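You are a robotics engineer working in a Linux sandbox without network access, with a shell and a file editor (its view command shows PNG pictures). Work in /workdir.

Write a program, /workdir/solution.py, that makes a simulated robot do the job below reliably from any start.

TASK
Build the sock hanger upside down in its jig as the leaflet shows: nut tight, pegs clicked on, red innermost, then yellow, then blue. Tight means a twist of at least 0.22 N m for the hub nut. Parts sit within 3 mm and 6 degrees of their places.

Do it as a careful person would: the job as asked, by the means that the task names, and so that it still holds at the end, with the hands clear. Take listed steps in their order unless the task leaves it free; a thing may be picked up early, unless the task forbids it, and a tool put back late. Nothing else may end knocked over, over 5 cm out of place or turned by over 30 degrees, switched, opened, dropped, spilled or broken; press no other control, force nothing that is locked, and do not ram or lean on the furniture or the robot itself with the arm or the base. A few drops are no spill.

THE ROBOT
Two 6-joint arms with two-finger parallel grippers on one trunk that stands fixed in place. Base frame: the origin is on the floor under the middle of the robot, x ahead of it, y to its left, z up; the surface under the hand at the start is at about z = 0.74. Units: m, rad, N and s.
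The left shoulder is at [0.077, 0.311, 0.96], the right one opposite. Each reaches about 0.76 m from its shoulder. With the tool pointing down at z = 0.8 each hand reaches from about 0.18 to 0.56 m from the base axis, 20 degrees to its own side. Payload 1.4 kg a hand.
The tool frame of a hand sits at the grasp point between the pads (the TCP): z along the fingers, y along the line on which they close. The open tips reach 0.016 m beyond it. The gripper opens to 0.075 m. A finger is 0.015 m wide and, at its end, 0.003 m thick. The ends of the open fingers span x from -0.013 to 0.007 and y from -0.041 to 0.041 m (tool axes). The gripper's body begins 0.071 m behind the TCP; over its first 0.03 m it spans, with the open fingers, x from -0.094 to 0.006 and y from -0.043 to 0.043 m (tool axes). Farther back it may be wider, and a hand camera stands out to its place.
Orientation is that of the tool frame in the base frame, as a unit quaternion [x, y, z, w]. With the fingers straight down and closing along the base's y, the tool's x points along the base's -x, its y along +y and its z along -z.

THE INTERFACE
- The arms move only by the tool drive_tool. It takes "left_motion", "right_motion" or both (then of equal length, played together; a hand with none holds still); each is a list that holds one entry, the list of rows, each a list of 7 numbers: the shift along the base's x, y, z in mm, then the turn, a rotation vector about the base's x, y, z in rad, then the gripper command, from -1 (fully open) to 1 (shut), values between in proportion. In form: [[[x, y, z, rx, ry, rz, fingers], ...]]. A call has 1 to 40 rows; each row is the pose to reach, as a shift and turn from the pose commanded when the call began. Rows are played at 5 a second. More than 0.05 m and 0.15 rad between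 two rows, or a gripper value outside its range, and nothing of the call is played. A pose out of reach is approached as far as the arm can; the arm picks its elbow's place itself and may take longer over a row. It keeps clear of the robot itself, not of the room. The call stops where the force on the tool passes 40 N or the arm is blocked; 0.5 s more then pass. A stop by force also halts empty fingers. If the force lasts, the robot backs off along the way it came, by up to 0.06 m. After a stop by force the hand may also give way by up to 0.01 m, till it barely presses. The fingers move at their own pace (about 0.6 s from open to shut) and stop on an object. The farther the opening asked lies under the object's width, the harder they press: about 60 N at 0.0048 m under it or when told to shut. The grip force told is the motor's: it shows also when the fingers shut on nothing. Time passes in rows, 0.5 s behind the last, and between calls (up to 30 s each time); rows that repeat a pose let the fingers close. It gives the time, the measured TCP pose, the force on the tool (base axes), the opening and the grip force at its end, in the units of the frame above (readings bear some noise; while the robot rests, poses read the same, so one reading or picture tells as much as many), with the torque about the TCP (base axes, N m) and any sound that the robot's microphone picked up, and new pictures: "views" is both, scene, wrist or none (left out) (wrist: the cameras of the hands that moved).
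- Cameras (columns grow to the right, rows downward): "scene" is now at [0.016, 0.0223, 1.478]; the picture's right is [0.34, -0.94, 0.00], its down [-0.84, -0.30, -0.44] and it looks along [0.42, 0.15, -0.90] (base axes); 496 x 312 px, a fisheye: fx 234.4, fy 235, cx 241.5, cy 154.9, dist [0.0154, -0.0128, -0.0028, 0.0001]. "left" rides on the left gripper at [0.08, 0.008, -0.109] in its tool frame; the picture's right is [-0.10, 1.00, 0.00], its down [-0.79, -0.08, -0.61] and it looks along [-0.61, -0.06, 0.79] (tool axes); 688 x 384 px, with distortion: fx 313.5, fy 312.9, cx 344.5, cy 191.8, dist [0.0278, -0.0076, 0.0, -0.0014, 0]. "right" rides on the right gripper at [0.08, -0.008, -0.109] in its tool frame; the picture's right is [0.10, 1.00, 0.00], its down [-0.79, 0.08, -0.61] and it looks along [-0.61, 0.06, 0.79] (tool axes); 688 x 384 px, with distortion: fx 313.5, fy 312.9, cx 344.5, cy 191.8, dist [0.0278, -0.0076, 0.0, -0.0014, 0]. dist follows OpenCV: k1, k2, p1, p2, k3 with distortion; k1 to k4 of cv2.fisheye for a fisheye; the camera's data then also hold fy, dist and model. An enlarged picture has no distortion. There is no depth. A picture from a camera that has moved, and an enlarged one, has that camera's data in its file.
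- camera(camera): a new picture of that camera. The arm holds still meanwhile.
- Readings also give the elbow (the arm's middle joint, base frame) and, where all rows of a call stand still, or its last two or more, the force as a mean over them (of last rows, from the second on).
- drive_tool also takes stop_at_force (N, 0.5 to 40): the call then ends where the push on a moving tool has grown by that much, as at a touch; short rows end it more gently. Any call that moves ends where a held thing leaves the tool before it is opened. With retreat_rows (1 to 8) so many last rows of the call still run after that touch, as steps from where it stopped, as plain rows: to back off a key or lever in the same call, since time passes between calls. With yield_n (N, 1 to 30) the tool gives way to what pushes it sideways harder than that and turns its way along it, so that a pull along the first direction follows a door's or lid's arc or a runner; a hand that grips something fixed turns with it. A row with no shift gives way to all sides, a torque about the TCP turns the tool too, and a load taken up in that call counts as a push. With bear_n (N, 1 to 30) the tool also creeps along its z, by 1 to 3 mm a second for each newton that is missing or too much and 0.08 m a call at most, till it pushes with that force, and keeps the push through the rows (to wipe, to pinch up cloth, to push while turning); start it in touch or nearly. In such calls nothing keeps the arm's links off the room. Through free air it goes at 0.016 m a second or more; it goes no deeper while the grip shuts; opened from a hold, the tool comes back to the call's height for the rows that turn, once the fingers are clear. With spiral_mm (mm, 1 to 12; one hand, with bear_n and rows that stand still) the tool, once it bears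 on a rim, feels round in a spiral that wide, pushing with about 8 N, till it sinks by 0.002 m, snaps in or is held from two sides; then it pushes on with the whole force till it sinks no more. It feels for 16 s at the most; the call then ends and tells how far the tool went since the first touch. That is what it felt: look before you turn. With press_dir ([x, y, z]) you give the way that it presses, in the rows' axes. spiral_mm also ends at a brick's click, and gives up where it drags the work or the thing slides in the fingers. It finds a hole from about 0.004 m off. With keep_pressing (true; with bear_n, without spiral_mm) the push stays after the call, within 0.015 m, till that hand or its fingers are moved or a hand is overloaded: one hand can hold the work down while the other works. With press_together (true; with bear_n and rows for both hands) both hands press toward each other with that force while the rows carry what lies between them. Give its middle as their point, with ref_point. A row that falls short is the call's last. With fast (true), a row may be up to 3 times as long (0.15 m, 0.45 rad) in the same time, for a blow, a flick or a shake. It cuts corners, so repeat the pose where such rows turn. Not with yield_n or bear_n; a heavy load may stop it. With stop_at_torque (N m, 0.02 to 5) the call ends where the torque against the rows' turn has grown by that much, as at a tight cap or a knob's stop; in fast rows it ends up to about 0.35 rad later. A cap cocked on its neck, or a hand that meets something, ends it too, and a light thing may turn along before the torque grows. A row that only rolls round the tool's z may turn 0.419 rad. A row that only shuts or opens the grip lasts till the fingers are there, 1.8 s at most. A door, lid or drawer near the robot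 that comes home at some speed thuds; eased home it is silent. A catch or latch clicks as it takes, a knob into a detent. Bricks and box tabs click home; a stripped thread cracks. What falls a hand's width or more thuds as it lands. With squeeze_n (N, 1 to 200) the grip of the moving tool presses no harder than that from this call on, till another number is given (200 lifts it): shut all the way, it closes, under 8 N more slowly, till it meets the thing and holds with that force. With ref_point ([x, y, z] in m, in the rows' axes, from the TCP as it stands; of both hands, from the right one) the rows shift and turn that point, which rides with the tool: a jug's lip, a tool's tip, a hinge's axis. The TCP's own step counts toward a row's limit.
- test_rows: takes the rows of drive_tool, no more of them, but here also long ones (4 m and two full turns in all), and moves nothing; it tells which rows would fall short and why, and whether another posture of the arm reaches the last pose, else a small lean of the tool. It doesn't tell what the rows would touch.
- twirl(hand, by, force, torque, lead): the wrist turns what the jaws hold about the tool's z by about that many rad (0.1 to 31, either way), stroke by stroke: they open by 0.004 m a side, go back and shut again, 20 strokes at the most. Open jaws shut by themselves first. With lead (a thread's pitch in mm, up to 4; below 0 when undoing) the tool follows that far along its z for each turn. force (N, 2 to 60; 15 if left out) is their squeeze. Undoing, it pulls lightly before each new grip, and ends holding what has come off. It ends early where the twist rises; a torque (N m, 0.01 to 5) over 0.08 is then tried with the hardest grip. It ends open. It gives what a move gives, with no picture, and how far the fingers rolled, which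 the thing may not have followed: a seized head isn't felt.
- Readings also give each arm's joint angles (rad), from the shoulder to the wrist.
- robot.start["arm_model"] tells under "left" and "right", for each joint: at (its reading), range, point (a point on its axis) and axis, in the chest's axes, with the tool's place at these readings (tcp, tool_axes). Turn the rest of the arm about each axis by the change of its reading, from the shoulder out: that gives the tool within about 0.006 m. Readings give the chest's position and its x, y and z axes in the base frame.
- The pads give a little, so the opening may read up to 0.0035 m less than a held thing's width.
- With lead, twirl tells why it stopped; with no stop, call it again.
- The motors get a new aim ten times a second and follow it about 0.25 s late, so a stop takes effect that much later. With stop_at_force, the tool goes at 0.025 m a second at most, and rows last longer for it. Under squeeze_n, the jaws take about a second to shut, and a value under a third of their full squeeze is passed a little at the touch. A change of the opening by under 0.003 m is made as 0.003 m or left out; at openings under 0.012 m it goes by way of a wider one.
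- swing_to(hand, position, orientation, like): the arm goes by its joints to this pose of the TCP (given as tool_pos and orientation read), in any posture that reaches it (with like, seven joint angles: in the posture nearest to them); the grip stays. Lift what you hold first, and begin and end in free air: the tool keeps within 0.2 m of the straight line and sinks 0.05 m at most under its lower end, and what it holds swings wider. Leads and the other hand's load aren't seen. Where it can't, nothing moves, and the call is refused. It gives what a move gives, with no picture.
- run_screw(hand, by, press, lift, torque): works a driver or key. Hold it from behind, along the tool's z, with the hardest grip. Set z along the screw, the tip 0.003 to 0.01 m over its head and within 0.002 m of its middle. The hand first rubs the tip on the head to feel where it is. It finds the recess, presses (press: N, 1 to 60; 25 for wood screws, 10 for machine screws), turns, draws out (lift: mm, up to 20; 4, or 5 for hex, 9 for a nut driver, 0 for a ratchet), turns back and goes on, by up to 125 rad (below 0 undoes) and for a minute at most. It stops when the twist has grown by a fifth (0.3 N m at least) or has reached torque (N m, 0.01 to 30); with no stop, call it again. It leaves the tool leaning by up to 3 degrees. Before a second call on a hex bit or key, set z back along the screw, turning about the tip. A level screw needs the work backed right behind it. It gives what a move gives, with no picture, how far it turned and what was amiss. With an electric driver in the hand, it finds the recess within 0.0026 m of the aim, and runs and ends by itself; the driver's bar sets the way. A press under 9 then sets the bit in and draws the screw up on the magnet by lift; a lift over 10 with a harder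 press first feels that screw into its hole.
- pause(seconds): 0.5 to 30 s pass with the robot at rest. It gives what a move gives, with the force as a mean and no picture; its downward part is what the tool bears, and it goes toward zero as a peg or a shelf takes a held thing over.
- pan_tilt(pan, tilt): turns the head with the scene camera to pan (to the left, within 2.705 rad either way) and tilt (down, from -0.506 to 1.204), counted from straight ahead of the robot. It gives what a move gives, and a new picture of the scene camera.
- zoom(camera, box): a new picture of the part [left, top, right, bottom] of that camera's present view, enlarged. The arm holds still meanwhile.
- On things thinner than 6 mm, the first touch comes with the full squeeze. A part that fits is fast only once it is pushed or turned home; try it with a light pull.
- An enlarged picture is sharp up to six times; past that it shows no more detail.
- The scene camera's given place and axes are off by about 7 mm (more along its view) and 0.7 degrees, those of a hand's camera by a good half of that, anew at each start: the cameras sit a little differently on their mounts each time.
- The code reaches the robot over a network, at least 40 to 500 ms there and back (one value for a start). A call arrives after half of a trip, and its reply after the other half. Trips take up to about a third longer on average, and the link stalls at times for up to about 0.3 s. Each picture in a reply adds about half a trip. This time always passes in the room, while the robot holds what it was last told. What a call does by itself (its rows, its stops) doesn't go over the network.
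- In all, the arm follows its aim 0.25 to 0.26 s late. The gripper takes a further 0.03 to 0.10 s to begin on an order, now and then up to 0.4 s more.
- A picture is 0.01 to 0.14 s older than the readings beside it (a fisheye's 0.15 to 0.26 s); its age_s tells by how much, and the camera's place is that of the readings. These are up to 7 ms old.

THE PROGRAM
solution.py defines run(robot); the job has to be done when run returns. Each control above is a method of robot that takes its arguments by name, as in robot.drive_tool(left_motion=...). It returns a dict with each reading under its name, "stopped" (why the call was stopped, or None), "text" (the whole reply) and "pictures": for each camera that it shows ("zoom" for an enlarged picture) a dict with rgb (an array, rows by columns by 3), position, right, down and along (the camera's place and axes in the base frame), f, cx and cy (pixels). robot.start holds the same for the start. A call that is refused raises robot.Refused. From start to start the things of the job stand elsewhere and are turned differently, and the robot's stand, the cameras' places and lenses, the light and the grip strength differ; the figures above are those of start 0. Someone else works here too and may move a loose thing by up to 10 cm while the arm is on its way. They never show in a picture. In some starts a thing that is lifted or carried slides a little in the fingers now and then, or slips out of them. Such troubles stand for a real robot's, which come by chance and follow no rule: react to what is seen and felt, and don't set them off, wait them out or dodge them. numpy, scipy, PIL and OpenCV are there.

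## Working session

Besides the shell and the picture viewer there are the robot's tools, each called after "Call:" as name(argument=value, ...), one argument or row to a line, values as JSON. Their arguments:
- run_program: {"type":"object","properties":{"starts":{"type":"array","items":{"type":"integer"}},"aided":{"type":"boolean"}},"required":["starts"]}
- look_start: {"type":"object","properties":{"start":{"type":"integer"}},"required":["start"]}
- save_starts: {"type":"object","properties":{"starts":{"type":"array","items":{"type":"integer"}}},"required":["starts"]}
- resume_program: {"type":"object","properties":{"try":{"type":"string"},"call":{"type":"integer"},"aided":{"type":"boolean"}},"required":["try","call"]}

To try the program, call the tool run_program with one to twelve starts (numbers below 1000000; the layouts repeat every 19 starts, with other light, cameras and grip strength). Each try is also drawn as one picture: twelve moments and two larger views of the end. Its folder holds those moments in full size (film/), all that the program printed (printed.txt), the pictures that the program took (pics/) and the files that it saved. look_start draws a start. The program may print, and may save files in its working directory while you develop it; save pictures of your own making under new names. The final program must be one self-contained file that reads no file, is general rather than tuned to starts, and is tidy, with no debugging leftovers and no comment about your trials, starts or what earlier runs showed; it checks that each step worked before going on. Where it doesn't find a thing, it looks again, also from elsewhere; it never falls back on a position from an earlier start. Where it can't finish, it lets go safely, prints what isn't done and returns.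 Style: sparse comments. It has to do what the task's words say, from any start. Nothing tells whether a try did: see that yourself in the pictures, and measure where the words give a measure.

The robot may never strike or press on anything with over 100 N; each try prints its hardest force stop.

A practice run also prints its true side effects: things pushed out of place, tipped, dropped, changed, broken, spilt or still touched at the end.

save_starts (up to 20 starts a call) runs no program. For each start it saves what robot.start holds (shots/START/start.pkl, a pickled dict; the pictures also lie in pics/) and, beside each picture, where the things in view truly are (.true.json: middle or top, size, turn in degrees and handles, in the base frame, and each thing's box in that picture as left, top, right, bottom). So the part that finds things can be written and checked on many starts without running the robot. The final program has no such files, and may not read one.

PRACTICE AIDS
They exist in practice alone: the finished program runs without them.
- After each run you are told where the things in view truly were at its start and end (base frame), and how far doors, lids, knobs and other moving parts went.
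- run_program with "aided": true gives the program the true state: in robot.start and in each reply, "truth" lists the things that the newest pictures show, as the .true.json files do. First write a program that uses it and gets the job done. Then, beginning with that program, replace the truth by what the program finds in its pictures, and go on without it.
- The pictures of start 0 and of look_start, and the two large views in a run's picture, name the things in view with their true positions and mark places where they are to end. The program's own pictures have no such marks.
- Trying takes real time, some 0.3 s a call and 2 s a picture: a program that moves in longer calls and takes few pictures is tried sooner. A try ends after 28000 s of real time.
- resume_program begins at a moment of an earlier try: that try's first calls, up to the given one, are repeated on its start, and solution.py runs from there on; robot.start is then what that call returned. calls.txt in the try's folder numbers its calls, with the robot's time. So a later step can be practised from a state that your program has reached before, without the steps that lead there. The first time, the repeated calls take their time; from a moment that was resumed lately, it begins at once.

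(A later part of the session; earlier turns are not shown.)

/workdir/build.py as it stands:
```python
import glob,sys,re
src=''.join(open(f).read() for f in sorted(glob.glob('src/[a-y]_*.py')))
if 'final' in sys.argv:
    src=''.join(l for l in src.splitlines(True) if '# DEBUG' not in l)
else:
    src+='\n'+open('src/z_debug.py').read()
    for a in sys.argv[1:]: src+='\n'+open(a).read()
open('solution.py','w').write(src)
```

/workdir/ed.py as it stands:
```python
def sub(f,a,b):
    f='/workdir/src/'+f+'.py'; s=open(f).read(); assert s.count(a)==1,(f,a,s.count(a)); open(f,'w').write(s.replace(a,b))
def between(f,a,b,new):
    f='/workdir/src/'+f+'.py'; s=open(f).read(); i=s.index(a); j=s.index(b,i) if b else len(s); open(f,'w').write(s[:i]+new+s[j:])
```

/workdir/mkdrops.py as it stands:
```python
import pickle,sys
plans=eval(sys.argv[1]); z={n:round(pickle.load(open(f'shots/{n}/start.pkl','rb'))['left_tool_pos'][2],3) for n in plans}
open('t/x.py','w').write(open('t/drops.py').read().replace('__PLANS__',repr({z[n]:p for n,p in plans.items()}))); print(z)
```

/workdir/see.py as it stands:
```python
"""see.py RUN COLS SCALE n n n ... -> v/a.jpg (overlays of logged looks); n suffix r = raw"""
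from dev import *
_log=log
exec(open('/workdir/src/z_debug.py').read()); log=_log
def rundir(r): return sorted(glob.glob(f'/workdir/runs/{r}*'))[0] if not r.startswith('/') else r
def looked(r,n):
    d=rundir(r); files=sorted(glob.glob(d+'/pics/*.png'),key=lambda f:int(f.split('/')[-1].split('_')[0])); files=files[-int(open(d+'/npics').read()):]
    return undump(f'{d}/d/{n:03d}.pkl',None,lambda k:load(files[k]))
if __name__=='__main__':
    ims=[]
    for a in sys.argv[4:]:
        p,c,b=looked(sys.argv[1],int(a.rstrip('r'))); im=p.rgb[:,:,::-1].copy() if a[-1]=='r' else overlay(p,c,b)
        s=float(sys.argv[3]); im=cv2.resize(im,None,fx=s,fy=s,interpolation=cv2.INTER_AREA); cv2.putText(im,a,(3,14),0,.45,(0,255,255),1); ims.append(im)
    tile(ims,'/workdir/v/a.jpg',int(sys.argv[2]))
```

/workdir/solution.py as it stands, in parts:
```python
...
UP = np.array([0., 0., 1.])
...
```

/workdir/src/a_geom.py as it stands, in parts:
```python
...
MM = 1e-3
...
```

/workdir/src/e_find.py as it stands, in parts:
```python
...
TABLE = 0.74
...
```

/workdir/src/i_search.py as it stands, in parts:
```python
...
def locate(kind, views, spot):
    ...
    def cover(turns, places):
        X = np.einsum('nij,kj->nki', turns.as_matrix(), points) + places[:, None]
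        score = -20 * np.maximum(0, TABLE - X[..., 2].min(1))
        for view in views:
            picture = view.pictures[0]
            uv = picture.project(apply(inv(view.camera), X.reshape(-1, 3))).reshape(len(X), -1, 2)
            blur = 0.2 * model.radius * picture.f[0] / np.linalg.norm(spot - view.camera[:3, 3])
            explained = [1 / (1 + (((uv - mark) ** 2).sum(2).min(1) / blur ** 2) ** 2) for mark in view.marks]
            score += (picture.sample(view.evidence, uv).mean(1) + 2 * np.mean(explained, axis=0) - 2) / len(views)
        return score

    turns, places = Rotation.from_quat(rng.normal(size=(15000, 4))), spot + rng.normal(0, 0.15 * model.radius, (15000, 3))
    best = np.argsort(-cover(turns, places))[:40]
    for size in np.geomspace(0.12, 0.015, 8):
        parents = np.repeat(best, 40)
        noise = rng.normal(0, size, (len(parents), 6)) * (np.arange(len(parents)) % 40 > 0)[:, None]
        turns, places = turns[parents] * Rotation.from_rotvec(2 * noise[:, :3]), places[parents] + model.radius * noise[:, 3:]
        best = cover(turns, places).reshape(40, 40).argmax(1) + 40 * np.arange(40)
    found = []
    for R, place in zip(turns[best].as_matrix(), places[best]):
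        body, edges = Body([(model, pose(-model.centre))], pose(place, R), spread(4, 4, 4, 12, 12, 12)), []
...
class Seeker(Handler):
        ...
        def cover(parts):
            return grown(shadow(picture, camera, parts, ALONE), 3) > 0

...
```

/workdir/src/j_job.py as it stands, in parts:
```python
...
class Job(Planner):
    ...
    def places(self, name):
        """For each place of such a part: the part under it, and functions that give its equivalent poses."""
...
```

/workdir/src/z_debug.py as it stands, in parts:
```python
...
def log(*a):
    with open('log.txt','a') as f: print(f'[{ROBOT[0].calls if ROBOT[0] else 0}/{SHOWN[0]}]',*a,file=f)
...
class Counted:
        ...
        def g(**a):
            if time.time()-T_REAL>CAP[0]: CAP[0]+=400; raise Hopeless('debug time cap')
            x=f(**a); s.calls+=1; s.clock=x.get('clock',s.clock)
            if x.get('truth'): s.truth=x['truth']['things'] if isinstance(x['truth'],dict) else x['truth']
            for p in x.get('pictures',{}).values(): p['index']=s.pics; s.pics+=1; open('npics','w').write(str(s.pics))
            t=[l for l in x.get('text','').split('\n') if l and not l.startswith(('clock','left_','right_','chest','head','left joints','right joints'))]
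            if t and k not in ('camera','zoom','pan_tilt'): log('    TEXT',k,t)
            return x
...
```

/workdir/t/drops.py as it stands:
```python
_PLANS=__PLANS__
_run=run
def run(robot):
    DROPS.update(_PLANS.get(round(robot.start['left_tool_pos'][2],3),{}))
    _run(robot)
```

```bash
cd /workdir; cat > /tmp/e.py <<'E'
from ed import *
sub('i_search',"score = -20 * np.maximum(0, TABLE - X[..., 2].min(1))","score = -100 * np.maximum(0, TABLE - MM - X[..., 2].min(1))")
sub('i_search',"    best = np.argsort(-cover(turns, places))[:40]","    places[:, 2] = np.maximum(places[:, 2], TABLE - (turns.as_matrix()[:, 2] @ points.T).min(1))\n    best = np.argsort(-cover(turns, places))[:40]")
E
python3 - < /tmp/e.py; timeout 560 python3 loc.py 028_start39 | grep -A1 "LOCATED" | cut -c1-150; cat /tmp/f.txt | tail -1
python3 mkdrops.py "{0:{'red peg':[1,0,1],'arm':[1]},1:{'hook':[1],'hub':[1],'nut':[1],'red peg':[1]},2:{'arm':[1,0,1,0,1],'red peg':[0,1,0,1]},4:{'red peg':[1,1,1,1]}}"; python3 build.py t/x.py; python3 -c "import solution"; df -h /workdir | tail -1
```

```text
  LOCATED hook 0.88 [384.55 251.75 750.86] up [ 0.01 -0.99  0.16] rest True [0.88 0.88 0.88 0.88 0.88 0.88 0.88 0.88]
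   time 5 [-1.29  0.08  0.46  0.   -0.31  0.06]
--
  LOCATED hub 0.99 [ 391.17 -328.14  747.79] up [-0. -0.  1.] rest True [0.99 0.99 0.99 0.98 0.97 0.97 0.97 0.97]
   time 5 [ 0.39  0.76  0.    0.   -0.    0.17]
--
  LOCATED arm 1.03 [ 306.24 -431.45  749.92] up [-0.07 -0.06 -1.  ] rest False [1.03 1.01 1.   0.99 0.98 0.97 0.97 0.93]
   time 5 [  2.11   1.92  20.37  -0.16 175.93  -5.67]
--
  LOCATED nut 1.06 [ 303.38 -125.82  750.12] up [0. 0. 1.] rest True [1.06 1.06 1.05 1.04 1.04 1.04 1.04 1.04]
   time 2 [-0.16  0.09  0.   -0.    0.    6.14]
--
  LOCATED red peg 0.58 [601.85 185.41 805.  ] up [-0.85  0.08  0.51] rest False [0.58 0.58 0.58 0.58 0.58 0.57 0.57 0.57]
   time 4 [  0.89  40.78  31.78  48.65  42.57 -78.22]
--
  LOCATED yellow peg 1.02 [ 525.82 -204.5   791.03] up [-0.    0.01  1.  ] rest False [1.02 0.99 0.99 0.96 0.96 0.94 0.93 0.93]
   time 4 [ 0.81  0.32 -0.19  0.29  0.19  0.02]
--
  LOCATED blue peg 0.93 [533.83 207.29 790.78] up [0. 0. 1.] rest False [0.93 0.79 0.73 0.6  0.59 0.57 0.56 0.56]
   time 4 [-0.15  1.   -0.13  0.25  0.11 -0.26]
start15 h:r68 h:r30 a:r15 a:r15 a:l45 <DETOUR arm left 1.2 [401.2 198.9 740. ] lean 0.0 44 at [-38.   0.  21.] way [ 0.  0. -1.] 0.0> a:r23 n:r8 span180 r:r30 r:r15 r:l52 r:l30 y:l23 y:r60 y:r38 y:r30 b:r45 b:r8 b:l23 <DETOUR blue peg left 2.7 [446.7  79.8 740. ] lean 0.0 13 at [-4.   0.  62.9] way [ 0.5  0.  -0.9] 0.7> b:l45 sim 649 cpu 90
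{0: 0.994, 1: 0.994, 2: 0.996, 4: 0.992}
/dev/vda        252G  2.5G   79G   3% /
```

```bash
cd /workdir; cat > /tmp/e.py <<'E'
from ed import *
between('i_search',"    turns, places = Rotation.from_quat","    for size in np.geomspace",'''    rests = Rotation.from_matrix(rng.choice([T[:3, :3] for T, _ in kind.rests], 7000))
    turns = Rotation.concatenate([Rotation.from_quat(rng.normal(size=(7000, 4))), Rotation.from_rotvec(np.outer(range(7000), UP)) * rests])
    places = spot + rng.normal(0, 0.15 * model.radius, (14000, 3))
    places[:, 2] = np.maximum(places[:, 2], TABLE - (turns.as_matrix()[:, 2] @ points.T).min(1))
    best = cover(turns, places).reshape(40, 350).argmax(1) + 350 * np.arange(40)
''')
E
python3 - < /tmp/e.py; timeout 560 python3 loc.py 028_start39 028_start26 | grep -A1 "LOCATED" | grep -v "^--" | paste - - | sed 's/rest \(....\).*time/\1/' | cut -c1-170
sed -i "s/round(robot.start\['left_tool_pos'\]\[2\],3)/round(sum(robot.start['left_tool_pos']),4)/" t/drops.py; sed -i "s/round(pickle.load(open(f'shots\/{n}\/start.pkl','rb'))\['left_tool_pos'\]\[2\],3)/round(sum(pickle.load(open(f'shots\/{n}\/start.pkl','rb'))['left_tool_pos']),4)/" mkdrops.py
python3 mkdrops.py "{0:{'red peg':[1,0,1],'arm':[1]},1:{'hook':[1],'hub':[1],'nut':[1],'red peg':[1]},2:{'arm':[1,0,1,0,1],'red peg':[0,1,0,1]},4:{'red peg':[1,1,1,1]}}"; python3 build.py t/x.py; python3 -c "import solution"; tail -5 solution.py
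```

```text
  LOCATED hook 0.88 [384.55 251.76 750.87] up [ 0.01 -0.99  0.16] True 4 [-1.29  0.08  0.46  0.   -0.32  0.06]
  LOCATED hub 0.99 [ 391.17 -328.09  747.78] up [-0.  0.  1.] True 4 [ 0.73 -0.37  0.   -0.   -0.    0.18]
  LOCATED arm 0.98 [ 303.78 -421.92  747.9 ] up [-0.02 -0.07 -1.  ] Fals 4 [ 12.47   1.87  18.37  -0.13 178.83  -5.83]
  LOCATED nut 1.06 [ 303.47 -125.85  750.  ] up [0. 0. 1.] True 2 [-0.23  0.01  0.   -0.    0.    2.01]
  LOCATED red peg 0.58 [595.91 194.77 812.16] up [-0.88  0.1   0.47] Fals 4 [  0.02  30.68  40.67  50.59  44.81 -75.19]
  LOCATED yellow peg 1.00 [ 525.76 -204.45  791.12] up [-0.01  0.    1.  ] Fals 4 [ 0.8   0.2  -0.1   0.15  0.3   0.2 ]
  LOCATED blue peg 0.93 [533.96 207.07 790.58] up [0.   0.01 1.  ] Fals 4 [-0.16  1.04 -0.33  0.7   0.1  -0.3 ]
  LOCATED hook 0.87 [274.48  79.07 750.81] up [-0.   -0.98  0.18] True 4 [ 0.17 -0.22 -1.22  0.   -0.22  0.04]
  LOCATED hub 0.99 [ 256.05 -270.7   747.15] up [-0.  0.  1.] True 4 [-0.12  0.14  0.    0.    0.    0.02]
  LOCATED arm 0.98 [ 480.22 -607.08  752.22] up [-0.01  0.02  1.  ] True 4 [-2.22 -2.   -0.   -0.01  0.01  0.15]
  LOCATED nut 1.01 [ 275.19 -503.89  750.15] up [ 0.01 -0.02  1.  ] True 4 [-0.38 -2.83  0.   -0.   -0.   -0.93]
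  LOCATED red peg 0.56 [ 457.26 -307.49  789.37] up [0.   0.18 0.98] Fals 4 [-0.49 14.89 -1.36 10.45 -0.21 -0.89]
  LOCATED yellow peg 0.91 [401.57 158.52 790.47] up [-0.   -0.01  1.  ] Fals 4 [-0.11  0.75 -0.84 -0.33  0.14 -0.43]
  LOCATED blue peg 0.86 [ 469.12 -273.68  790.92] up [-0.02 -0.    1.  ] Fals 4 [ 0.05  0.14 -0.09  0.03  0.92  3.18]
{0: 1.7186, 1: 1.5525, 2: 1.4369, 4: 1.7188}
_PLANS={1.7186: {'red peg': [1, 0, 1], 'arm': [1]}, 1.5525: {'hook': [1], 'hub': [1], 'nut': [1], 'red peg': [1]}, 1.4369: {'arm': [1, 0, 1, 0, 1], 'red peg': [0, 1, 0, 1]}, 1.7188: {'red peg': [1, 1, 1, 1]}}
_run=run
def run(robot):
    DROPS.update(_PLANS.get(round(sum(robot.start['left_tool_pos']),4),{}))
    _run(robot)
```

Call:
run_program(
  starts=[0,1,2,4,17,18,21,22,24,32,33,34],
  aided=true,
)

```text
start 0: the program ran to its end; ended at 754 s after 366 calls; force stops 0; side effects: none; picture: runs/030_start0/film.png
truly, at the start (base frame, m): hanger hook middle [0.334, 0.129, 0.751], turned -25.0 degrees; hanger hub middle [0.534, -0.196, 0.747], turned -2.0 degrees; hanger arm middle [0.597, 0.262, 0.75], turned -72.0 degrees; hanger arm middle [0.449, -0.465, 0.75], turned 19.0 degrees; hanger arm middle [0.423, 0.373, 0.75], turned -12.0 degrees; hanger arm middle [0.475, -0.607, 0.75], turned 34.0 degrees; hub nut middle [0.318, -0.06, 0.75], turned 170.0 degrees; hanger peg middle [0.463, 0.227, 0.791], turned 4.0 degrees; hanger peg middle [0.56, -0.331, 0.791], turned -5.0 degrees; hanger peg middle [0.519, -0.284, 0.791], turned -5.0 degrees; hanger peg middle [0.469, 0.139, 0.791], turned 4.0 degrees; hanger peg middle [0.512, -0.371, 0.791], turned -5.0 degrees; hanger peg middle [0.421, 0.18, 0.791], turned 4.0 degrees; hanger peg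 middle [0.557, -0.375, 0.791], turned -5.0 degrees; hanger peg middle [0.424, 0.136, 0.791], turned 4.0 degrees; hanger peg middle [0.564, -0.287, 0.791], turned -5.0 degrees
truly, at the end (base frame, m): hanger hook middle [0.482, -0.083, 0.803], turned -42.0 degrees; hanger hub middle [0.481, -0.082, 0.83], turned -43.0 degrees; hanger arm middle [0.547, -0.142, 0.837], turned -42.0 degrees; hanger arm middle [0.439, -0.541, 0.747], turned 10.0 degrees; hanger arm middle [0.414, -0.022, 0.837], turned 138.0 degrees; hanger arm middle [0.421, -0.149, 0.837], turned -131.0 degrees; hub nut middle [0.318, -0.06, 0.75], turned 170.0 degrees; hanger peg middle [0.463, 0.227, 0.791], turned 4.0 degrees; hanger peg middle [0.56, -0.331, 0.791], turned -5.0 degrees; hanger peg middle [0.519, -0.284, 0.791], turned -5.0 degrees; hanger peg middle [0.469, 0.139, 0.791], turned 4.0 degrees; hanger peg middle [0.512, -0.371, 0.791], turned -5.0 degrees; hanger peg middle [0.421, 0.18, 0.791], turned 4.0 degrees; hanger peg middle [0.557, -0.375, 0.791], turned -5.0 degrees; hanger peg middle [0.424, 0.136, 0.791], turned 4.0 degrees; hanger peg middle [0.564, -0.287, 0.791], turned -5.0 degrees
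Stopped because the arm lies where it cannot be taken. Not fitted: 1 x arm, 1 x nut, 4 x red peg, 4 x yellow peg, 4 x blue peg.

start 1: the program ran to its end; ended at 2009 s after 919 calls; force stops 1, the hardest at 40 N; side effects: none; picture: runs/030_start1/film.png
truly, at the start (base frame, m): hanger hook middle [0.377, 0.252, 0.751], turned -27.0 degrees; hanger hub middle [0.39, -0.325, 0.747], turned -136.0 degrees; hanger arm middle [0.614, 0.408, 0.75], turned -27.0 degrees; hanger arm middle [0.473, -0.438, 0.75], turned -153.0 degrees; hanger arm middle [0.403, 0.532, 0.75], turned -68.0 degrees; hanger arm middle [0.309, -0.433, 0.75], turned 105.0 degrees; hub nut middle [0.3, -0.125, 0.75], turned -139.0 degrees; hanger peg middle [0.541, 0.271, 0.791], turned 33.0 degrees; hanger peg middle [0.524, -0.201, 0.791], turned -13.0 degrees; hanger peg middle [0.49, -0.148, 0.791], turned -13.0 degrees; hanger peg middle [0.59, 0.197, 0.791], turned 33.0 degrees; hanger peg middle [0.471, -0.234, 0.791], turned -13.0 degrees; hanger peg middle [0.528, 0.209, 0.791], turned 33.0 degrees; hanger peg middle [0.515, -0.244, 0.791], turned -13.0 degrees; hanger peg middle [0.552, 0.172, 0.791], turned 33.0 degrees; hanger peg middle [0.534, -0.158, 0.791], turned -13.0 degrees
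truly, at the end (base frame, m): hanger hub middle [0.471, -0.008, 0.83], turned -135.0 degrees; hanger arm middle [0.533, 0.058, 0.837], turned 47.0 degrees; hanger arm middle [0.41, -0.073, 0.837], turned -133.0 degrees; hanger arm middle [0.406, 0.055, 0.837], turned 137.0 degrees; hanger arm middle [0.536, -0.069, 0.837], turned -42.0 degrees; hub nut middle [0.471, -0.007, 0.849], turned -53.0 degrees; hanger peg middle [0.423, -0.058, 0.876], turned 48.0 degrees; hanger peg middle [0.392, -0.091, 0.876], turned 48.0 degrees; hanger peg middle [0.588, -0.116, 0.876], turned -43.0 degrees; hanger peg middle [0.52, 0.043, 0.876], turned -133.0 degrees; hanger peg middle [0.555, -0.086, 0.876], turned -43.0 degrees; hanger peg middle [0.355, 0.103, 0.876], turned -43.0 degrees; hanger peg middle [0.42, 0.041, 0.877], turned -44.0 degrees; hanger peg middle [0.387, 0.072, 0.876], turned -43.0 degrees; hanger peg middle [0.362, -0.124, 0.876], turned -132.0 degrees; hanger peg middle [0.521, -0.055, 0.876], turned -42.0 degrees
The sock hanger is built.

start 2: the program ran to its end; ended at 1774 s after 848 calls; force stops 0; side effects: none; picture: runs/030_start2/film.png
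truly, at the start (base frame, m): hanger hook middle [0.21, 0.095, 0.751], turned -6.0 degrees; hanger hub middle [0.269, -0.081, 0.747], turned -6.0 degrees; hanger arm middle [0.452, 0.271, 0.75], turned -1.0 degrees; hanger arm middle [0.214, -0.301, 0.75], turned -80.0 degrees; hanger arm middle [0.307, 0.376, 0.75], turned -164.0 degrees; hanger arm middle [0.416, -0.609, 0.75], turned 97.0 degrees; hub nut middle [0.364, -0.234, 0.75], turned 120.0 degrees; hanger peg middle [0.442, 0.122, 0.791], turned -32.0 degrees; hanger peg middle [0.502, -0.303, 0.791], turned 3.0 degrees; hanger peg middle [0.455, -0.261, 0.791], turned 3.0 degrees; hanger peg middle [0.396, 0.047, 0.791], turned -32.0 degrees; hanger peg middle [0.46, -0.349, 0.791], turned 3.0 degrees; hanger peg middle [0.381, 0.109, 0.791], turned -32.0 degrees; hanger peg middle [0.505, -0.347, 0.791], turned 3.0 degrees; hanger peg middle [0.358, 0.071, 0.791], turned -32.0 degrees; hanger peg middle [0.5, -0.259, 0.791], turned 3.0 degrees
truly, at the end (base frame, m): hanger hook middle [0.374, -0.065, 0.803], turned 133.0 degrees; hanger hub middle [0.374, -0.065, 0.83], turned -48.0 degrees; hanger arm middle [0.439, -0.003, 0.837], turned 44.0 degrees; hanger arm middle [0.437, -0.129, 0.837], turned -45.0 degrees; hanger arm middle [0.311, 0.0, 0.837], turned 135.0 degrees; hanger arm middle [0.309, -0.128, 0.837], turned -135.0 degrees; hub nut middle [0.374, -0.065, 0.849], turned -157.0 degrees; hanger peg middle [0.425, -0.017, 0.876], turned 45.0 degrees; hanger peg middle [0.455, -0.147, 0.876], turned 135.0 degrees; hanger peg middle [0.26, -0.179, 0.876], turned -134.0 degrees; hanger peg middle [0.323, -0.114, 0.876], turned 45.0 degrees; hanger peg middle [0.292, -0.146, 0.876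], turned 45.0 degrees; hanger peg middle [0.262, 0.049, 0.876], turned 135.0 degrees; hanger peg middle [0.325, -0.014, 0.876], turned 135.0 degrees; hanger peg middle [0.457, 0.015, 0.876], turned 45.0 degrees; hanger peg middle [0.487, -0.179, 0.876], turned -45.0 degrees
The sock hanger is built.

start 4: the program ran to its end; ended at 2223 s after 998 calls; force stops 0; side effects: none; picture: runs/030_start4/film.png
truly, at the start (base frame, m): hanger hook middle [0.315, 0.198, 0.751], turned -23.0 degrees; hanger hub middle [0.503, -0.111, 0.747], turned -146.0 degrees; hanger arm middle [0.335, 0.408, 0.75], turned 8.0 degrees; hanger arm middle [0.556, -0.416, 0.75], turned 2.0 degrees; hanger arm middle [0.384, 0.511, 0.75], turned 139.0 degrees; hanger arm middle [0.43, -0.361, 0.75], turned -13.0 degrees; hub nut middle [0.596, -0.494, 0.75], turned 14.0 degrees; hanger peg middle [0.516, 0.329, 0.791], turned -26.0 degrees; hanger peg middle [0.612, -0.244, 0.791], turned -7.0 degrees; hanger peg middle [0.572, -0.195, 0.791], turned -7.0 degrees; hanger peg middle [0.477, 0.25, 0.791], turned -26.0 degrees; hanger peg middle [0.562, -0.282, 0.791], turned -7.0 degrees; hanger peg middle [0.456, 0.309, 0.791], turned -26.0 degrees; hanger peg middle [0.607, -0.288, 0.791], turned -7.0 degrees; hanger peg middle [0.436, 0.27, 0.791], turned -26.0 degrees; hanger peg middle [0.617, -0.2, 0.791], turned -7.0 degrees
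truly, at the end (base frame, m): hanger hook middle [0.477, 0.009, 0.803], turned 137.0 degrees; hanger hub middle [0.477, 0.009, 0.83], turned 137.0 degrees; hanger arm middle [0.417, -0.059, 0.837], turned -131.0 degrees; hanger arm middle [0.545, -0.05, 0.837], turned -40.0 degrees; hanger arm middle [0.409, 0.068, 0.837], turned 140.0 degrees; hanger arm middle [0.535, 0.077, 0.837], turned 50.0 degrees; hub nut middle [0.477, 0.009, 0.849], turned 117.0 degrees; hanger peg middle [0.43, -0.044, 0.876], turned -131.0 degrees; hanger peg middle [0.564, -0.066, 0.877], turned 140.0 degrees; hanger peg middle [0.571, -0.198, 0.791], turned -8.0 degrees; hanger peg middle [0.523, 0.062, 0.876], turned -130.0 degrees; hanger peg middle [0.401, -0.078, 0.876], turned -131.0 degrees; hanger peg middle [0.58, 0.131, 0.876], turned -130.0 degrees; hanger peg middle [0.424, 0.055, 0.876], turned -41.0 degrees; hanger peg middle [0.551, 0.097, 0.876], turned -129.0 degrees; hanger peg middle [0.615, -0.204, 0.791], turned -8.0 degrees
Stopped because debug time cap. Not fitted: 3 x blue peg.

start 17: the program ran to its end; ended at 1013 s after 508 calls; force stops 0; side effects: none; picture: runs/030_start17/film.png
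truly, at the start (base frame, m): hanger hook middle [0.262, 0.189, 0.751], turned 23.0 degrees; hanger hub middle [0.254, -0.075, 0.747], turned -94.0 degrees; hanger arm middle [0.439, 0.099, 0.75], turned 29.0 degrees; hanger arm middle [0.317, -0.33, 0.75], turned -15.0 degrees; hanger arm middle [0.268, 0.385, 0.75], turned 56.0 degrees; hanger arm middle [0.465, -0.448, 0.75], turned 121.0 degrees; hub nut middle [0.314, -0.48, 0.75], turned 73.0 degrees; hanger peg middle [0.469, 0.276, 0.791], turned -8.0 degrees; hanger peg middle [0.444, -0.226, 0.791], turned -5.0 degrees; hanger peg middle [0.456, 0.189, 0.791], turned -8.0 degrees; hanger peg middle [0.436, -0.313, 0.791], turned -5.0 degrees; hanger peg middle [0.418, 0.239, 0.791], turned -8.0 degrees; hanger peg middle [0.481, -0.317, 0.791], turned -5.0 degrees; hanger peg middle [0.412, 0.195, 0.791], turned -8.0 degrees; hanger peg middle [0.488, -0.23, 0.791], turned -5.0 degrees; hanger peg middle [0.44, -0.27, 0.791], turned -5.0 degrees
truly, at the end (base frame, m): hanger hook middle [0.473, 0.079, 0.754], turned -43.0 degrees; hanger hub middle [0.254, -0.075, 0.747], turned -94.0 degrees; hanger arm middle [0.304, 0.26, 0.75], turned 58.0 degrees; hanger arm middle [0.317, -0.33, 0.75], turned -15.0 degrees; hanger arm middle [0.268, 0.385, 0.75], turned 56.0 degrees; hanger arm middle [0.465, -0.448, 0.75], turned 121.0 degrees; hub nut middle [0.314, -0.48, 0.75], turned 73.0 degrees; hanger peg middle [0.468, 0.276, 0.791], turned -9.0 degrees; hanger peg middle [0.485, -0.273, 0.791], turned -5.0 degrees; hanger peg middle [0.444, -0.226, 0.791], turned -5.0 degrees; hanger peg middle [0.454, 0.189, 0.791], turned -13.0 degrees; hanger peg middle [0.436, -0.313, 0.791], turned -5.0 degrees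; hanger peg middle [0.417, 0.239, 0.791], turned -9.0 degrees; hanger peg middle [0.481, -0.317, 0.791], turned -5.0 degrees; hanger peg middle [0.41, 0.196, 0.791], turned -9.0 degrees; hanger peg middle [0.488, -0.23, 0.791], turned -5.0 degrees
Stopped because the hook lies where it cannot be taken. Not fitted: 1 x hook, 1 x hub, 4 x arm, 1 x nut, 4 x red peg, 4 x yellow peg, 4 x blue peg.

start 18: the program ran to its end; ended at 1173 s after 514 calls; force stops 0; side effects: none; picture: runs/030_start18/film.png
truly, at the start (base frame, m): hanger hook middle [0.308, 0.202, 0.751], turned 18.0 degrees; hanger hub middle [0.488, -0.259, 0.747], turned 122.0 degrees; hanger arm middle [0.296, 0.299, 0.75], turned -178.0 degrees; hanger arm middle [0.54, 0.29, 0.75], turned -3.0 degrees; hanger arm middle [0.332, -0.368, 0.75], turned 159.0 degrees; hub nut middle [0.495, -0.394, 0.75], turned 145.0 degrees; hanger peg middle [0.499, 0.202, 0.791], turned -39.0 degrees; hanger peg middle [0.388, -0.24, 0.791], turned -14.0 degrees; hanger peg middle [0.355, -0.187, 0.791], turned -14.0 degrees; hanger peg middle [0.444, 0.134, 0.791], turned -39.0 degrees; hanger peg middle [0.333, -0.272, 0.791], turned -14.0 degrees; hanger peg middle [0.437, 0.196, 0.791], turned -39.0 degrees; hanger peg middle [0.377, -0.283, 0.791], turned -14.0 degrees; hanger peg middle [0.409, 0.162, 0.791], turned -39.0 degrees; hanger peg middle [0.398, -0.198, 0.791], turned -14.0 degrees; hanger peg middle [0.344, -0.229, 0.791], turned -14.0 degrees
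truly, at the end (base frame, m): hanger hook middle [0.384, -0.065, 0.803], turned 128.0 degrees; hanger hub middle [0.383, -0.066, 0.83], turned -50.0 degrees; hanger arm middle [0.327, 0.005, 0.837], turned 128.0 degrees; hanger arm middle [0.454, -0.01, 0.837], turned 38.0 degrees; hanger arm middle [0.313, -0.122, 0.837], turned -141.0 degrees; hub nut middle [0.495, -0.394, 0.75], turned 145.0 degrees; hanger peg middle [0.499, 0.202, 0.791], turned -39.0 degrees; hanger peg middle [0.388, -0.24, 0.791], turned -14.0 degrees; hanger peg middle [0.355, -0.187, 0.791], turned -14.0 degrees; hanger peg middle [0.444, 0.134, 0.791], turned -39.0 degrees; hanger peg middle [0.333, -0.272, 0.791], turned -14.0 degrees; hanger peg middle [0.437, 0.196, 0.791], turned -39.0 degrees; hanger peg middle [0.377, -0.283, 0.791], turned -14.0 degrees; hanger peg middle [0.409, 0.162, 0.791], turned -39.0 degrees; hanger peg middle [0.398, -0.198, 0.791], turned -14.0 degrees; hanger peg middle [0.344, -0.229, 0.791], turned -14.0 degrees
Stopped because no arm was found. Not fitted: 1 x arm, 1 x nut, 4 x red peg, 4 x yellow peg, 4 x blue peg.

start 21: the program ran to its end; ended at 2014 s after 903 calls; force stops 0; side effects: none; picture: runs/030_start21/film.png
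truly, at the start (base frame, m): hanger hook middle [0.21, 0.095, 0.751], turned -6.0 degrees; hanger hub middle [0.269, -0.081, 0.747], turned -6.0 degrees; hanger arm middle [0.452, 0.271, 0.75], turned -1.0 degrees; hanger arm middle [0.214, -0.301, 0.75], turned -80.0 degrees; hanger arm middle [0.307, 0.376, 0.75], turned -164.0 degrees; hanger arm middle [0.416, -0.609, 0.75], turned 97.0 degrees; hub nut middle [0.364, -0.234, 0.75], turned 120.0 degrees; hanger peg middle [0.442, 0.122, 0.791], turned -32.0 degrees; hanger peg middle [0.502, -0.303, 0.791], turned 3.0 degrees; hanger peg middle [0.455, -0.261, 0.791], turned 3.0 degrees; hanger peg middle [0.396, 0.047, 0.791], turned -32.0 degrees; hanger peg middle [0.46, -0.349, 0.791], turned 3.0 degrees; hanger peg middle [0.381, 0.109, 0.791], turned -32.0 degrees; hanger peg middle [0.505, -0.347, 0.791], turned 3.0 degrees; hanger peg middle [0.358, 0.071, 0.791], turned -32.0 degrees; hanger peg middle [0.5, -0.259, 0.791], turned 3.0 degrees
truly, at the end (base frame, m): hanger hook middle [0.373, -0.065, 0.803], turned 133.0 degrees; hanger hub middle [0.373, -0.065, 0.83], turned -137.0 degrees; hanger arm middle [0.436, -0.129, 0.837], turned -45.0 degrees; hanger arm middle [0.438, -0.003, 0.837], turned 44.0 degrees; hanger arm middle [0.311, -0.001, 0.837], turned 135.0 degrees; hanger arm middle [0.31, -0.128, 0.837], turned -135.0 degrees; hub nut middle [0.374, -0.065, 0.849], turned -180.0 degrees; hanger peg middle [0.424, -0.016, 0.876], turned -136.0 degrees; hanger peg middle [0.454, -0.147, 0.876], turned 135.0 degrees; hanger peg middle [0.26, -0.177, 0.876], turned 45.0 degrees; hanger peg middle [0.324, -0.114, 0.876], turned 45.0 degrees; hanger peg middle [0.292, -0.146, 0.876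], turned 45.0 degrees; hanger peg middle [0.261, 0.049, 0.876], turned -45.0 degrees; hanger peg middle [0.324, -0.015, 0.876], turned 135.0 degrees; hanger peg middle [0.456, 0.015, 0.876], turned 44.0 degrees; hanger peg middle [0.486, -0.179, 0.876], turned -45.0 degrees
The sock hanger is built.

start 22: the program ran to its end; ended at 1486 s after 721 calls; force stops 0; side effects: none; picture: runs/030_start22/film.png
truly, at the start (base frame, m): hanger hook middle [0.348, 0.203, 0.751], turned -9.0 degrees; hanger hub middle [0.336, -0.239, 0.747], turned 38.0 degrees; hanger arm middle [0.49, 0.363, 0.75], turned -22.0 degrees; hanger arm middle [0.385, -0.346, 0.75], turned -7.0 degrees; hanger arm middle [0.558, 0.481, 0.75], turned 158.0 degrees; hanger arm middle [0.508, -0.436, 0.75], turned -11.0 degrees; hub nut middle [0.452, -0.116, 0.75], turned -149.0 degrees; hanger peg middle [0.525, 0.262, 0.791], turned 2.0 degrees; hanger peg middle [0.507, -0.253, 0.791], turned -6.0 degrees; hanger peg middle [0.467, -0.204, 0.791], turned -6.0 degrees; hanger peg middle [0.529, 0.174, 0.791], turned 2.0 degrees; hanger peg middle [0.457, -0.292, 0.791], turned -6.0 degrees; hanger peg middle [0.482, 0.216, 0.791], turned 2.0 degrees; hanger peg middle [0.502, -0.297, 0.791], turned -6.0 degrees; hanger peg middle [0.484, 0.172, 0.791], turned 2.0 degrees; hanger peg middle [0.512, -0.209, 0.791], turned -6.0 degrees
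truly, at the end (base frame, m): hanger hub middle [0.461, 0.017, 0.83], turned -51.0 degrees; hanger arm middle [0.52, -0.05, 0.837], turned -48.0 degrees; hanger arm middle [0.528, 0.076, 0.837], turned 42.0 degrees; hanger arm middle [0.402, 0.084, 0.837], turned 132.0 degrees; hanger arm middle [0.394, -0.043, 0.837], turned -138.0 degrees; hub nut middle [0.461, 0.017, 0.849], turned -150.0 degrees; hanger peg middle [0.408, -0.029, 0.876], turned 43.0 degrees; hanger peg middle [0.537, -0.069, 0.876], turned -49.0 degrees; hanger peg middle [0.568, -0.102, 0.876], turned -48.0 degrees; hanger peg middle [0.513, 0.063, 0.876], turned 42.0 degrees; hanger peg middle [0.375, -0.059, 0.876], turned 43.0 degrees; hanger peg middle [0.355, 0.136, 0.876], turned 132.0 degrees; hanger peg middle [0.507, -0.035, 0.876], turned -48.0 degrees; hanger peg middle [0.547, 0.093, 0.876], turned 42.0 degrees; hanger peg middle [0.342, -0.089, 0.876], turned 42.0 degrees; hanger peg middle [0.415, 0.069, 0.876], turned -48.0 degrees
The sock hanger is built.

start 24: the program ran to its end; ended at 1459 s after 623 calls; force stops 0; side effects: none; picture: runs/030_start24/film.png
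truly, at the start (base frame, m): hanger hook middle [0.251, 0.053, 0.751], turned -23.0 degrees; hanger hub middle [0.242, -0.15, 0.747], turned 69.0 degrees; hanger arm middle [0.38, 0.242, 0.75], turned -10.0 degrees; hanger arm middle [0.321, -0.391, 0.75], turned 102.0 degrees; hanger arm middle [0.411, 0.325, 0.75], turned 29.0 degrees; hanger arm middle [0.536, -0.56, 0.75], turned 13.0 degrees; hub nut middle [0.348, -0.564, 0.75], turned -25.0 degrees; hanger peg middle [0.412, 0.162, 0.791], turned 8.0 degrees; hanger peg middle [0.486, -0.409, 0.791], turned 3.0 degrees; hanger peg middle [0.439, -0.367, 0.791], turned 3.0 degrees; hanger peg middle [0.424, 0.075, 0.791], turned 8.0 degrees; hanger peg middle [0.444, -0.455, 0.791], turned 3.0 degrees; hanger peg middle [0.374, 0.112, 0.791], turned 8.0 degrees; hanger peg middle [0.489, -0.452, 0.791], turned 3.0 degrees; hanger peg middle [0.38, 0.069, 0.791], turned 8.0 degrees; hanger peg middle [0.483, -0.365, 0.791], turned 3.0 degrees
truly, at the end (base frame, m): hanger hub middle [0.404, -0.126, 0.83], turned 133.0 degrees; hanger arm middle [0.34, -0.063, 0.837], turned 136.0 degrees; hanger arm middle [0.341, -0.191, 0.837], turned -134.0 degrees; hanger arm middle [0.467, -0.189, 0.837], turned -44.0 degrees; hanger arm middle [0.467, -0.063, 0.837], turned 46.0 degrees; hub nut middle [0.403, -0.126, 0.849], turned 124.0 degrees; hanger peg middle [0.453, -0.077, 0.876], turned 46.0 degrees; hanger peg middle [0.486, -0.207, 0.876], turned 136.0 degrees; hanger peg middle [0.516, -0.013, 0.876], turned 45.0 degrees; hanger peg middle [0.453, -0.176, 0.876], turned -44.0 degrees; hanger peg middle [0.323, -0.209, 0.876], turned 46.0 degrees; hanger peg middle [0.518, -0.238, 0.876], turned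 -44.0 degrees; hanger peg middle [0.354, -0.077, 0.876], turned 136.0 degrees; hanger peg middle [0.321, -0.046, 0.876], turned -44.0 degrees; hanger peg middle [0.292, -0.242, 0.876], turned 46.0 degrees; hanger peg middle [0.354, -0.177, 0.876], turned 46.0 degrees
The sock hanger is built.

start 32: the program ran to its end; ended at 1820 s after 974 calls; force stops 2, the hardest at 46 N; side effects: none; picture: runs/030_start32/film.png
truly, at the start (base frame, m): hanger hook middle [0.329, 0.06, 0.751], turned -4.0 degrees; hanger hub middle [0.323, -0.387, 0.747], turned -173.0 degrees; hanger arm middle [0.493, 0.255, 0.75], turned -19.0 degrees; hanger arm middle [0.214, -0.291, 0.75], turned -130.0 degrees; hanger arm middle [0.316, 0.278, 0.75], turned -141.0 degrees; hanger arm middle [0.358, -0.494, 0.75], turned -14.0 degrees; hub nut middle [0.218, -0.535, 0.75], turned -175.0 degrees; hanger peg middle [0.478, 0.174, 0.791], turned -2.0 degrees; hanger peg middle [0.374, -0.259, 0.791], turned -27.0 degrees; hanger peg middle [0.354, -0.2, 0.791], turned -27.0 degrees; hanger peg middle [0.474, 0.086, 0.791], turned -2.0 degrees; hanger peg middle [0.314, -0.278, 0.791], turned -27.0 degrees; hanger peg middle [0.431, 0.132, 0.791], turned -2.0 degrees; hanger peg middle [0.355, -0.299, 0.791], turned -27.0 degrees; hanger peg middle [0.429, 0.088, 0.791], turned -2.0 degrees; hanger peg middle [0.394, -0.22, 0.791], turned -27.0 degrees
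truly, at the end (base frame, m): hanger hook middle [0.378, -0.095, 0.807], turned -52.0 degrees; hanger hub middle [0.377, -0.096, 0.834], turned -142.0 degrees; hanger arm middle [0.434, -0.166, 0.839], turned -50.0 degrees; hanger arm middle [0.307, -0.152, 0.839], turned -142.0 degrees; hanger arm middle [0.322, -0.027, 0.843], turned 129.0 degrees; hanger arm middle [0.446, -0.037, 0.844], turned 42.0 degrees; hub nut middle [0.378, -0.097, 0.853], turned 41.0 degrees; hanger peg middle [0.479, 0.175, 0.791], turned 0.0 degrees; hanger peg middle [0.374, -0.259, 0.791], turned -27.0 degrees; hanger peg middle [0.354, -0.2, 0.791], turned -27.0 degrees; hanger peg middle [0.335, -0.043, 0.882], turned 129.0 degrees; hanger peg middle [0.314, -0.278, 0.791], turned -27.0 degrees; hanger peg middle [0.434, 0.131, 0.791], turned 0.0 degrees; hanger peg middle [0.421, -0.152, 0.878], turned -51.0 degrees; hanger peg middle [0.433, 0.087, 0.791], turned 0.0 degrees; hanger peg middle [0.394, -0.22, 0.791], turned -27.0 degrees
Stopped because debug time cap. Not fitted: 1 x red peg, 4 x yellow peg, 4 x blue peg.

start 33: the program ran to its end; ended at 1934 s after 1012 calls; force stops 0; side effects: none; picture: runs/030_start33/film.png
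truly, at the start (base frame, m): hanger hook middle [0.343, 0.16, 0.751], turned 14.0 degrees; hanger hub middle [0.324, -0.206, 0.747], turned -15.0 degrees; hanger arm middle [0.349, 0.323, 0.75], turned -12.0 degrees; hanger arm middle [0.271, -0.014, 0.75], turned 104.0 degrees; hanger arm middle [0.333, 0.54, 0.75], turned 13.0 degrees; hanger arm middle [0.545, -0.452, 0.75], turned -174.0 degrees; hub nut middle [0.391, -0.419, 0.75], turned 102.0 degrees; hanger peg middle [0.463, 0.256, 0.791], turned 27.0 degrees; hanger peg middle [0.518, -0.205, 0.791], turned 20.0 degrees; hanger peg middle [0.461, -0.179, 0.791], turned 20.0 degrees; hanger peg middle [0.502, 0.177, 0.791], turned 27.0 degrees; hanger peg middle [0.491, -0.262, 0.791], turned 20.0 degrees; hanger peg middle [0.442, 0.196, 0.791], turned 27.0 degrees; hanger peg middle [0.533, -0.247, 0.791], turned 20.0 degrees; hanger peg middle [0.462, 0.157, 0.791], turned 27.0 degrees; hanger peg middle [0.504, -0.164, 0.791], turned 20.0 degrees
truly, at the end (base frame, m): hanger hub middle [0.43, -0.003, 0.83], turned 47.0 degrees; hanger arm middle [0.491, 0.064, 0.837], turned 48.0 degrees; hanger arm middle [0.364, 0.057, 0.837], turned 138.0 degrees; hanger arm middle [0.497, -0.063, 0.837], turned -41.0 degrees; hanger arm middle [0.371, -0.07, 0.837], turned -131.0 degrees; hub nut middle [0.43, -0.003, 0.849], turned -129.0 degrees; hanger peg middle [0.379, 0.044, 0.876], turned 136.0 degrees; hanger peg middle [0.516, -0.079, 0.876], turned 138.0 degrees; hanger peg middle [0.462, -0.179, 0.791], turned 20.0 degrees; hanger peg middle [0.478, 0.05, 0.877], turned 48.0 degrees; hanger peg middle [0.28, 0.055, 0.777], turned 155.0 degrees; hanger peg middle [0.441, 0.196, 0.791], turned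 27.0 degrees; hanger peg middle [0.482, -0.05, 0.876], turned 138.0 degrees; hanger peg middle [0.354, -0.089, 0.876], turned 48.0 degrees; hanger peg middle [0.504, -0.164, 0.791], turned 20.0 degrees; hanger peg middle [0.384, -0.055, 0.876], turned 49.0 degrees
Stopped because debug time cap. Not fitted: 1 x yellow peg, 4 x blue peg.

start 34: the program ran to its end; ended at 1764 s after 917 calls; force stops 0; side effects: none; picture: runs/030_start34/film.png
truly, at the start (base frame, m): hanger hook middle [0.42, 0.104, 0.751], turned 21.0 degrees; hanger hub middle [0.547, -0.227, 0.747], turned 79.0 degrees; hanger arm middle [0.495, 0.244, 0.75], turned 5.0 degrees; hanger arm middle [0.468, -0.485, 0.75], turned -179.0 degrees; hanger arm middle [0.454, 0.383, 0.75], turned -6.0 degrees; hanger arm middle [0.335, -0.498, 0.75], turned 104.0 degrees; hub nut middle [0.371, -0.324, 0.75], turned 75.0 degrees; hanger peg middle [0.631, 0.173, 0.791], turned -10.0 degrees; hanger peg middle [0.539, -0.367, 0.791], turned 3.0 degrees; hanger peg middle [0.492, -0.325, 0.791], turned 3.0 degrees; hanger peg middle [0.616, 0.086, 0.791], turned -10.0 degrees; hanger peg middle [0.497, -0.413, 0.791], turned 3.0 degrees; hanger peg middle [0.58, 0.137, 0.791], turned -10.0 degrees; hanger peg middle [0.542, -0.411, 0.791], turned 3.0 degrees; hanger peg middle [0.572, 0.094, 0.791], turned -10.0 degrees; hanger peg middle [0.537, -0.323, 0.791], turned 3.0 degrees
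truly, at the end (base frame, m): hanger hook middle [0.509, -0.112, 0.803], turned 134.0 degrees; hanger hub middle [0.509, -0.113, 0.83], turned 44.0 degrees; hanger arm middle [0.573, -0.176, 0.837], turned -44.0 degrees; hanger arm middle [0.446, -0.177, 0.837], turned -134.0 degrees; hanger arm middle [0.572, -0.048, 0.837], turned 46.0 degrees; hanger arm middle [0.445, -0.05, 0.837], turned 136.0 degrees; hub nut middle [0.509, -0.112, 0.849], turned 124.0 degrees; hanger peg middle [0.459, -0.063, 0.876], turned -44.0 degrees; hanger peg middle [0.592, -0.193, 0.876], turned 136.0 degrees; hanger peg middle [0.537, -0.231, 0.75], turned -137.0 degrees; hanger peg middle [0.559, -0.162, 0.876], turned -43.0 degrees; hanger peg middle [0.589, -0.031, 0.877], turned 46.0 degrees; hanger peg middle [0.395, -0.001, 0.876], turned -44.0 degrees; hanger peg middle [0.558, -0.063, 0.876], turned 46.0 degrees; hanger peg middle [0.429, -0.195, 0.876], turned 46.0 degrees; hanger peg middle [0.398, -0.228, 0.876], turned 46.0 degrees
Stopped because the blue peg lies where it cannot be taken. Not fitted: 1 x blue peg.
```

```bash
cd /workdir; cat > g.sh <<'E'
#!/bin/bash
# g.sh RUN_START [pattern]
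grep -E "${2:-TROUBLE|MISSED|DETOUR|ASIDE|RIVAL|slid|LOCATED|TESTDROP|SAVED end|thud|STOP}" runs/$1/log.txt | sed -E 's/ +/ /g' | cut -c1-${W:-150} | awk '{k=$0; sub(/^\[[0-9\/]*\] /,"",k); if(k==p){n++}else{if(n)print "   x" n; n=0; print} p=k} END{if(n)print "   x" n}'
E
chmod +x g.sh; for s in 17 18 32; do echo == $s; ./g.sh 030_start$s | head -60; done
```

```text
== 17
[55/15] slid? 24 0.26 0.22
[58/17] slid? 24 0.39 0.29
[61/19] slid? 24 0.33 0.23
[65/21] slid? 24 0.3 0.27
[73/23] MISSED
[77/23] slid? 24 0.32 0.32
[80/25] slid? 24 0.42 0.42
[87/27] slid? 24 0.3 0.3
[99/29] slid? 24 0.34 0.28
[112/31] MISSED
[126/31] slid? 24 0.34 0.34
[139/33] MISSED
[143/33] slid? 24 0.33 0.33
[152/35] MISSED
[166/35] slid? 24 0.4 0.25
[172/37] slid? 24 0.44 0.27
[182/39] slid? 24 0.36 0.24
[193/41] MISSED
[197/41] slid? 24 0.31 0.24
[207/43] slid? 24 0.36 0.36
[210/45] MISSED
[215/45] slid? 24 0.4 0.4
[221/47] MISSED
[225/47] slid? 24 0.36 0.36
[228/49] slid? 24 0.29 0.29
[231/51] slid? 24 0.31 0.24
[255/59] TROUBLE Lost the hook does not sit in its place
[262/59] DETOUR red peg left 50.5 [317.38 334.83 740. ] lean 0.0 151 at [-0. 0. 63.] way [ 0. -0. -1.] 0.0
[279/62] TROUBLE Lost the red peg was not caught
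[294/66] LOCATED red peg 0.43 [452.74 183.7 794.52] up [-0.06 0.03 1. ] rest False [0.43 0.42 0.32 0.31 0.31 0.31 0.3 0.3 ]
[356/96] LOCATED red peg 0.97 [453.87 185.36 790.38] up [-0.01 -0. 1. ] rest False [0.97 0.55 0.53 0.53 0.51 0.49 0.49 0.48]
[356/96] DETOUR arm left 50.6 [306.14 256.07 740. ] lean 0.0 61 at [-41.36 0. 20.56] way [ 0.26 0. -0.97] 0.1
[387/101] slid? 24 0.63 0.25
[392/103] DETOUR red peg left 50.5 [329.19 150.24 740. ] lean 0.0 151 at [-0. 1.04 62.93] way [ 0. -0.13 -0.99] 0.0
[399/105] TROUBLE Lost the red peg was not caught
[406/105] TROUBLE Lost the hook lies where it cannot be taken
[419/109] LOCATED hook 0.80 [471.95 74.63 753.63] up [ 0. -1. 0.01] rest False [0.8 0.8 0.68 0.68 0.35 0.35 0.35 0.27]
[419/109] TROUBLE Lost the hook lies where it cannot be taken
   x1
[439/113] LOCATED hook 0.82 [471.94 74.6 753.56] up [ 0. -1. 0.01] rest False [0.82 0.82 0.82 0.82 0.46 0.44 0.44 0.44]
[439/113] TROUBLE Lost the hook lies where it cannot be taken
   x1
[459/117] LOCATED hook 0.79 [471.95 74.62 753.53] up [ 0. -1. 0.01] rest False [0.79 0.79 0.38 0.38 0.37 0.33 0.31 0.25]
[459/117] TROUBLE Lost the hook lies where it cannot be taken
   x1
[479/121] LOCATED hook 0.81 [471.94 74.62 753.55] up [ 0. -1. 0.01] rest False [0.81 0.41 0.39 0.39 0.39 0.38 0.38 0.38]
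[479/121] TROUBLE Lost the hook lies where it cannot be taken
   x1
[498/125] LOCATED hook 0.82 [471.9 74.57 753.53] up [ 0. -1. 0.01] rest False [0.82 0.44 0.43 0.43 0.43 0.42 0.4 0.4 ]
[498/125] TROUBLE Lost the hook lies where it cannot be taken
   x1
[508/125] SAVED end call 508 sim 1012.9 real 1797 cpu 243
== 18
[56/18] LOCATED arm 0.32 [135.02 504.08 771.79] up [-0.21 0.65 0.73] rest False [0.32 0.31 0.26 0.25 0.25 0.25 0.23 0.23]
[70/26] LOCATED arm -0.33 [ 51.33 -420.48 760.92] up [ 0.01 -0.99 0.14] rest False [-0.33 -0.33 -0.34 -0.34 -0.34 -0.35 -0.35 -0.35]
[96/36] LOCATED arm 0.37 [152.42 13. 778.95] up [0.3 0.95 0. ] rest False [0.37 0.36 0.36 0.36 0.36 0.34 0.33 0.3 ]
[111/42] LOCATED arm 0.34 [276.46 132.69 941.57] up [0.84 0.43 0.34] rest False [0.34 0.34 0.34 0.32 0.31 0.3 0.3 0.29]
[134/54] LOCATED arm 0.05 [ 372.18 -243.43 839.09] up [ 0.57 0.82 -0.08] rest False [0.12 0.08 0.06 0.06 0.05 0.05 0.05 0.04]
[146/60] LOCATED arm 0.14 [ 434.81 -220.74 814.49] up [-0.41 0.72 0.56] rest False [0.14 0.12 0.11 0.1 0.1 0.1 0.1 0.1 ]
[195/88] LOCATED arm 0.10 [176.2 142.69 801.9 ] up [-0.57 0.28 0.77] rest False [0.1 0.04 0.03 0.03 0.02 0.02 0.02 0.02]
[370/148] LOCATED arm 0.37 [104.19 452.9 804.86] up [ 0.55 -0.38 0.74] rest False [0.37 0.33 0.26 0.23 0.22 0.22 0.22 0.21]
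[384/156] LOCATED arm 0.32 [ 163.07 -301.21 752.3 ] up [0.01 0.05 1. ] rest True [0.34 0.32 0.32 0.31 0.3 0.3 0.27 0.27]
[393/162] LOCATED arm 0.33 [168.83 66.82 751.49] up [ 0.02 0.96 -0.29] rest False [0.33 0.31 0.3 0.27 0.25 0.22 0.19 0.18]
[454/194] LOCATED arm 0.10 [ 489.66 -135.33 904.5 ] up [-0.07 -0.2 0.98] rest False [0.1 0.08 0.08 0.07 0.07 0.07 0.07 0.06]
[488/212] LOCATED arm 0.18 [481.61 160.25 819.99] up [-0.93 -0.29 0.22] rest False [0.19 0.19 0.18 0.18 0.17 0.16 0.15 0.15]
[514/224] SAVED end call 514 sim 1171.7 real 1814 cpu 180
== 32
[48/15] slid? 1 0.76 0.7
[156/43] slid? 24 0.63 0.47
[186/51] slid? 24 0.52 0.52
[199/56] DETOUR arm right 4.0 [ 334.28 -384.69 740. ] lean 8.537736462515939e-07 14 at [-17.61 6.58 30.12] way [-0.17 -0.47 -0.87] 3.3
[350/84] STOP stopped in row 3 (right hand): the torque grew by the amount asked; the commanded pose is now the measured one []
[425/100] slid? 24 0.58 0.49
[429/101] slid? 24 0.63 0.52
[452/105] STOP stopped in row 5 (left hand): the force on the tool passed its limit at 40 N (the readings are from after the stop); the commanded pose
[454/105] MISSED
   x11
[874/147] TROUBLE Trouble the red peg would not go on
[874/147] ASIDE red peg 0.23438258687467206 [[0. 0. 1. ]
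[879/149] STOP stopped in row 13 (left hand): the force on the tool passed its limit at 46 N (the readings are from after the stop); the commanded pos
[880/149] TROUBLE Lost the left arm was stopped on its way
[880/149] ASIDE red peg 0.46582574440541913 [[0. 0. 1. ]
[903/155] LOCATED red peg 1.00 [380.42 111.96 746. ] up [ 0.03 -1. -0.02] rest True [1. 1. 1. 1. 0.99 0.99 0.99 0.99]
[931/159] slid? 24 0.47 0.34
[944/160] slid? 24 0.6 0.52
[948/162] MISSED
[952/162] slid? 1 0.67 0.61
[974/167] SAVED end call 974 sim 1819.4 real 5416 cpu 152
```

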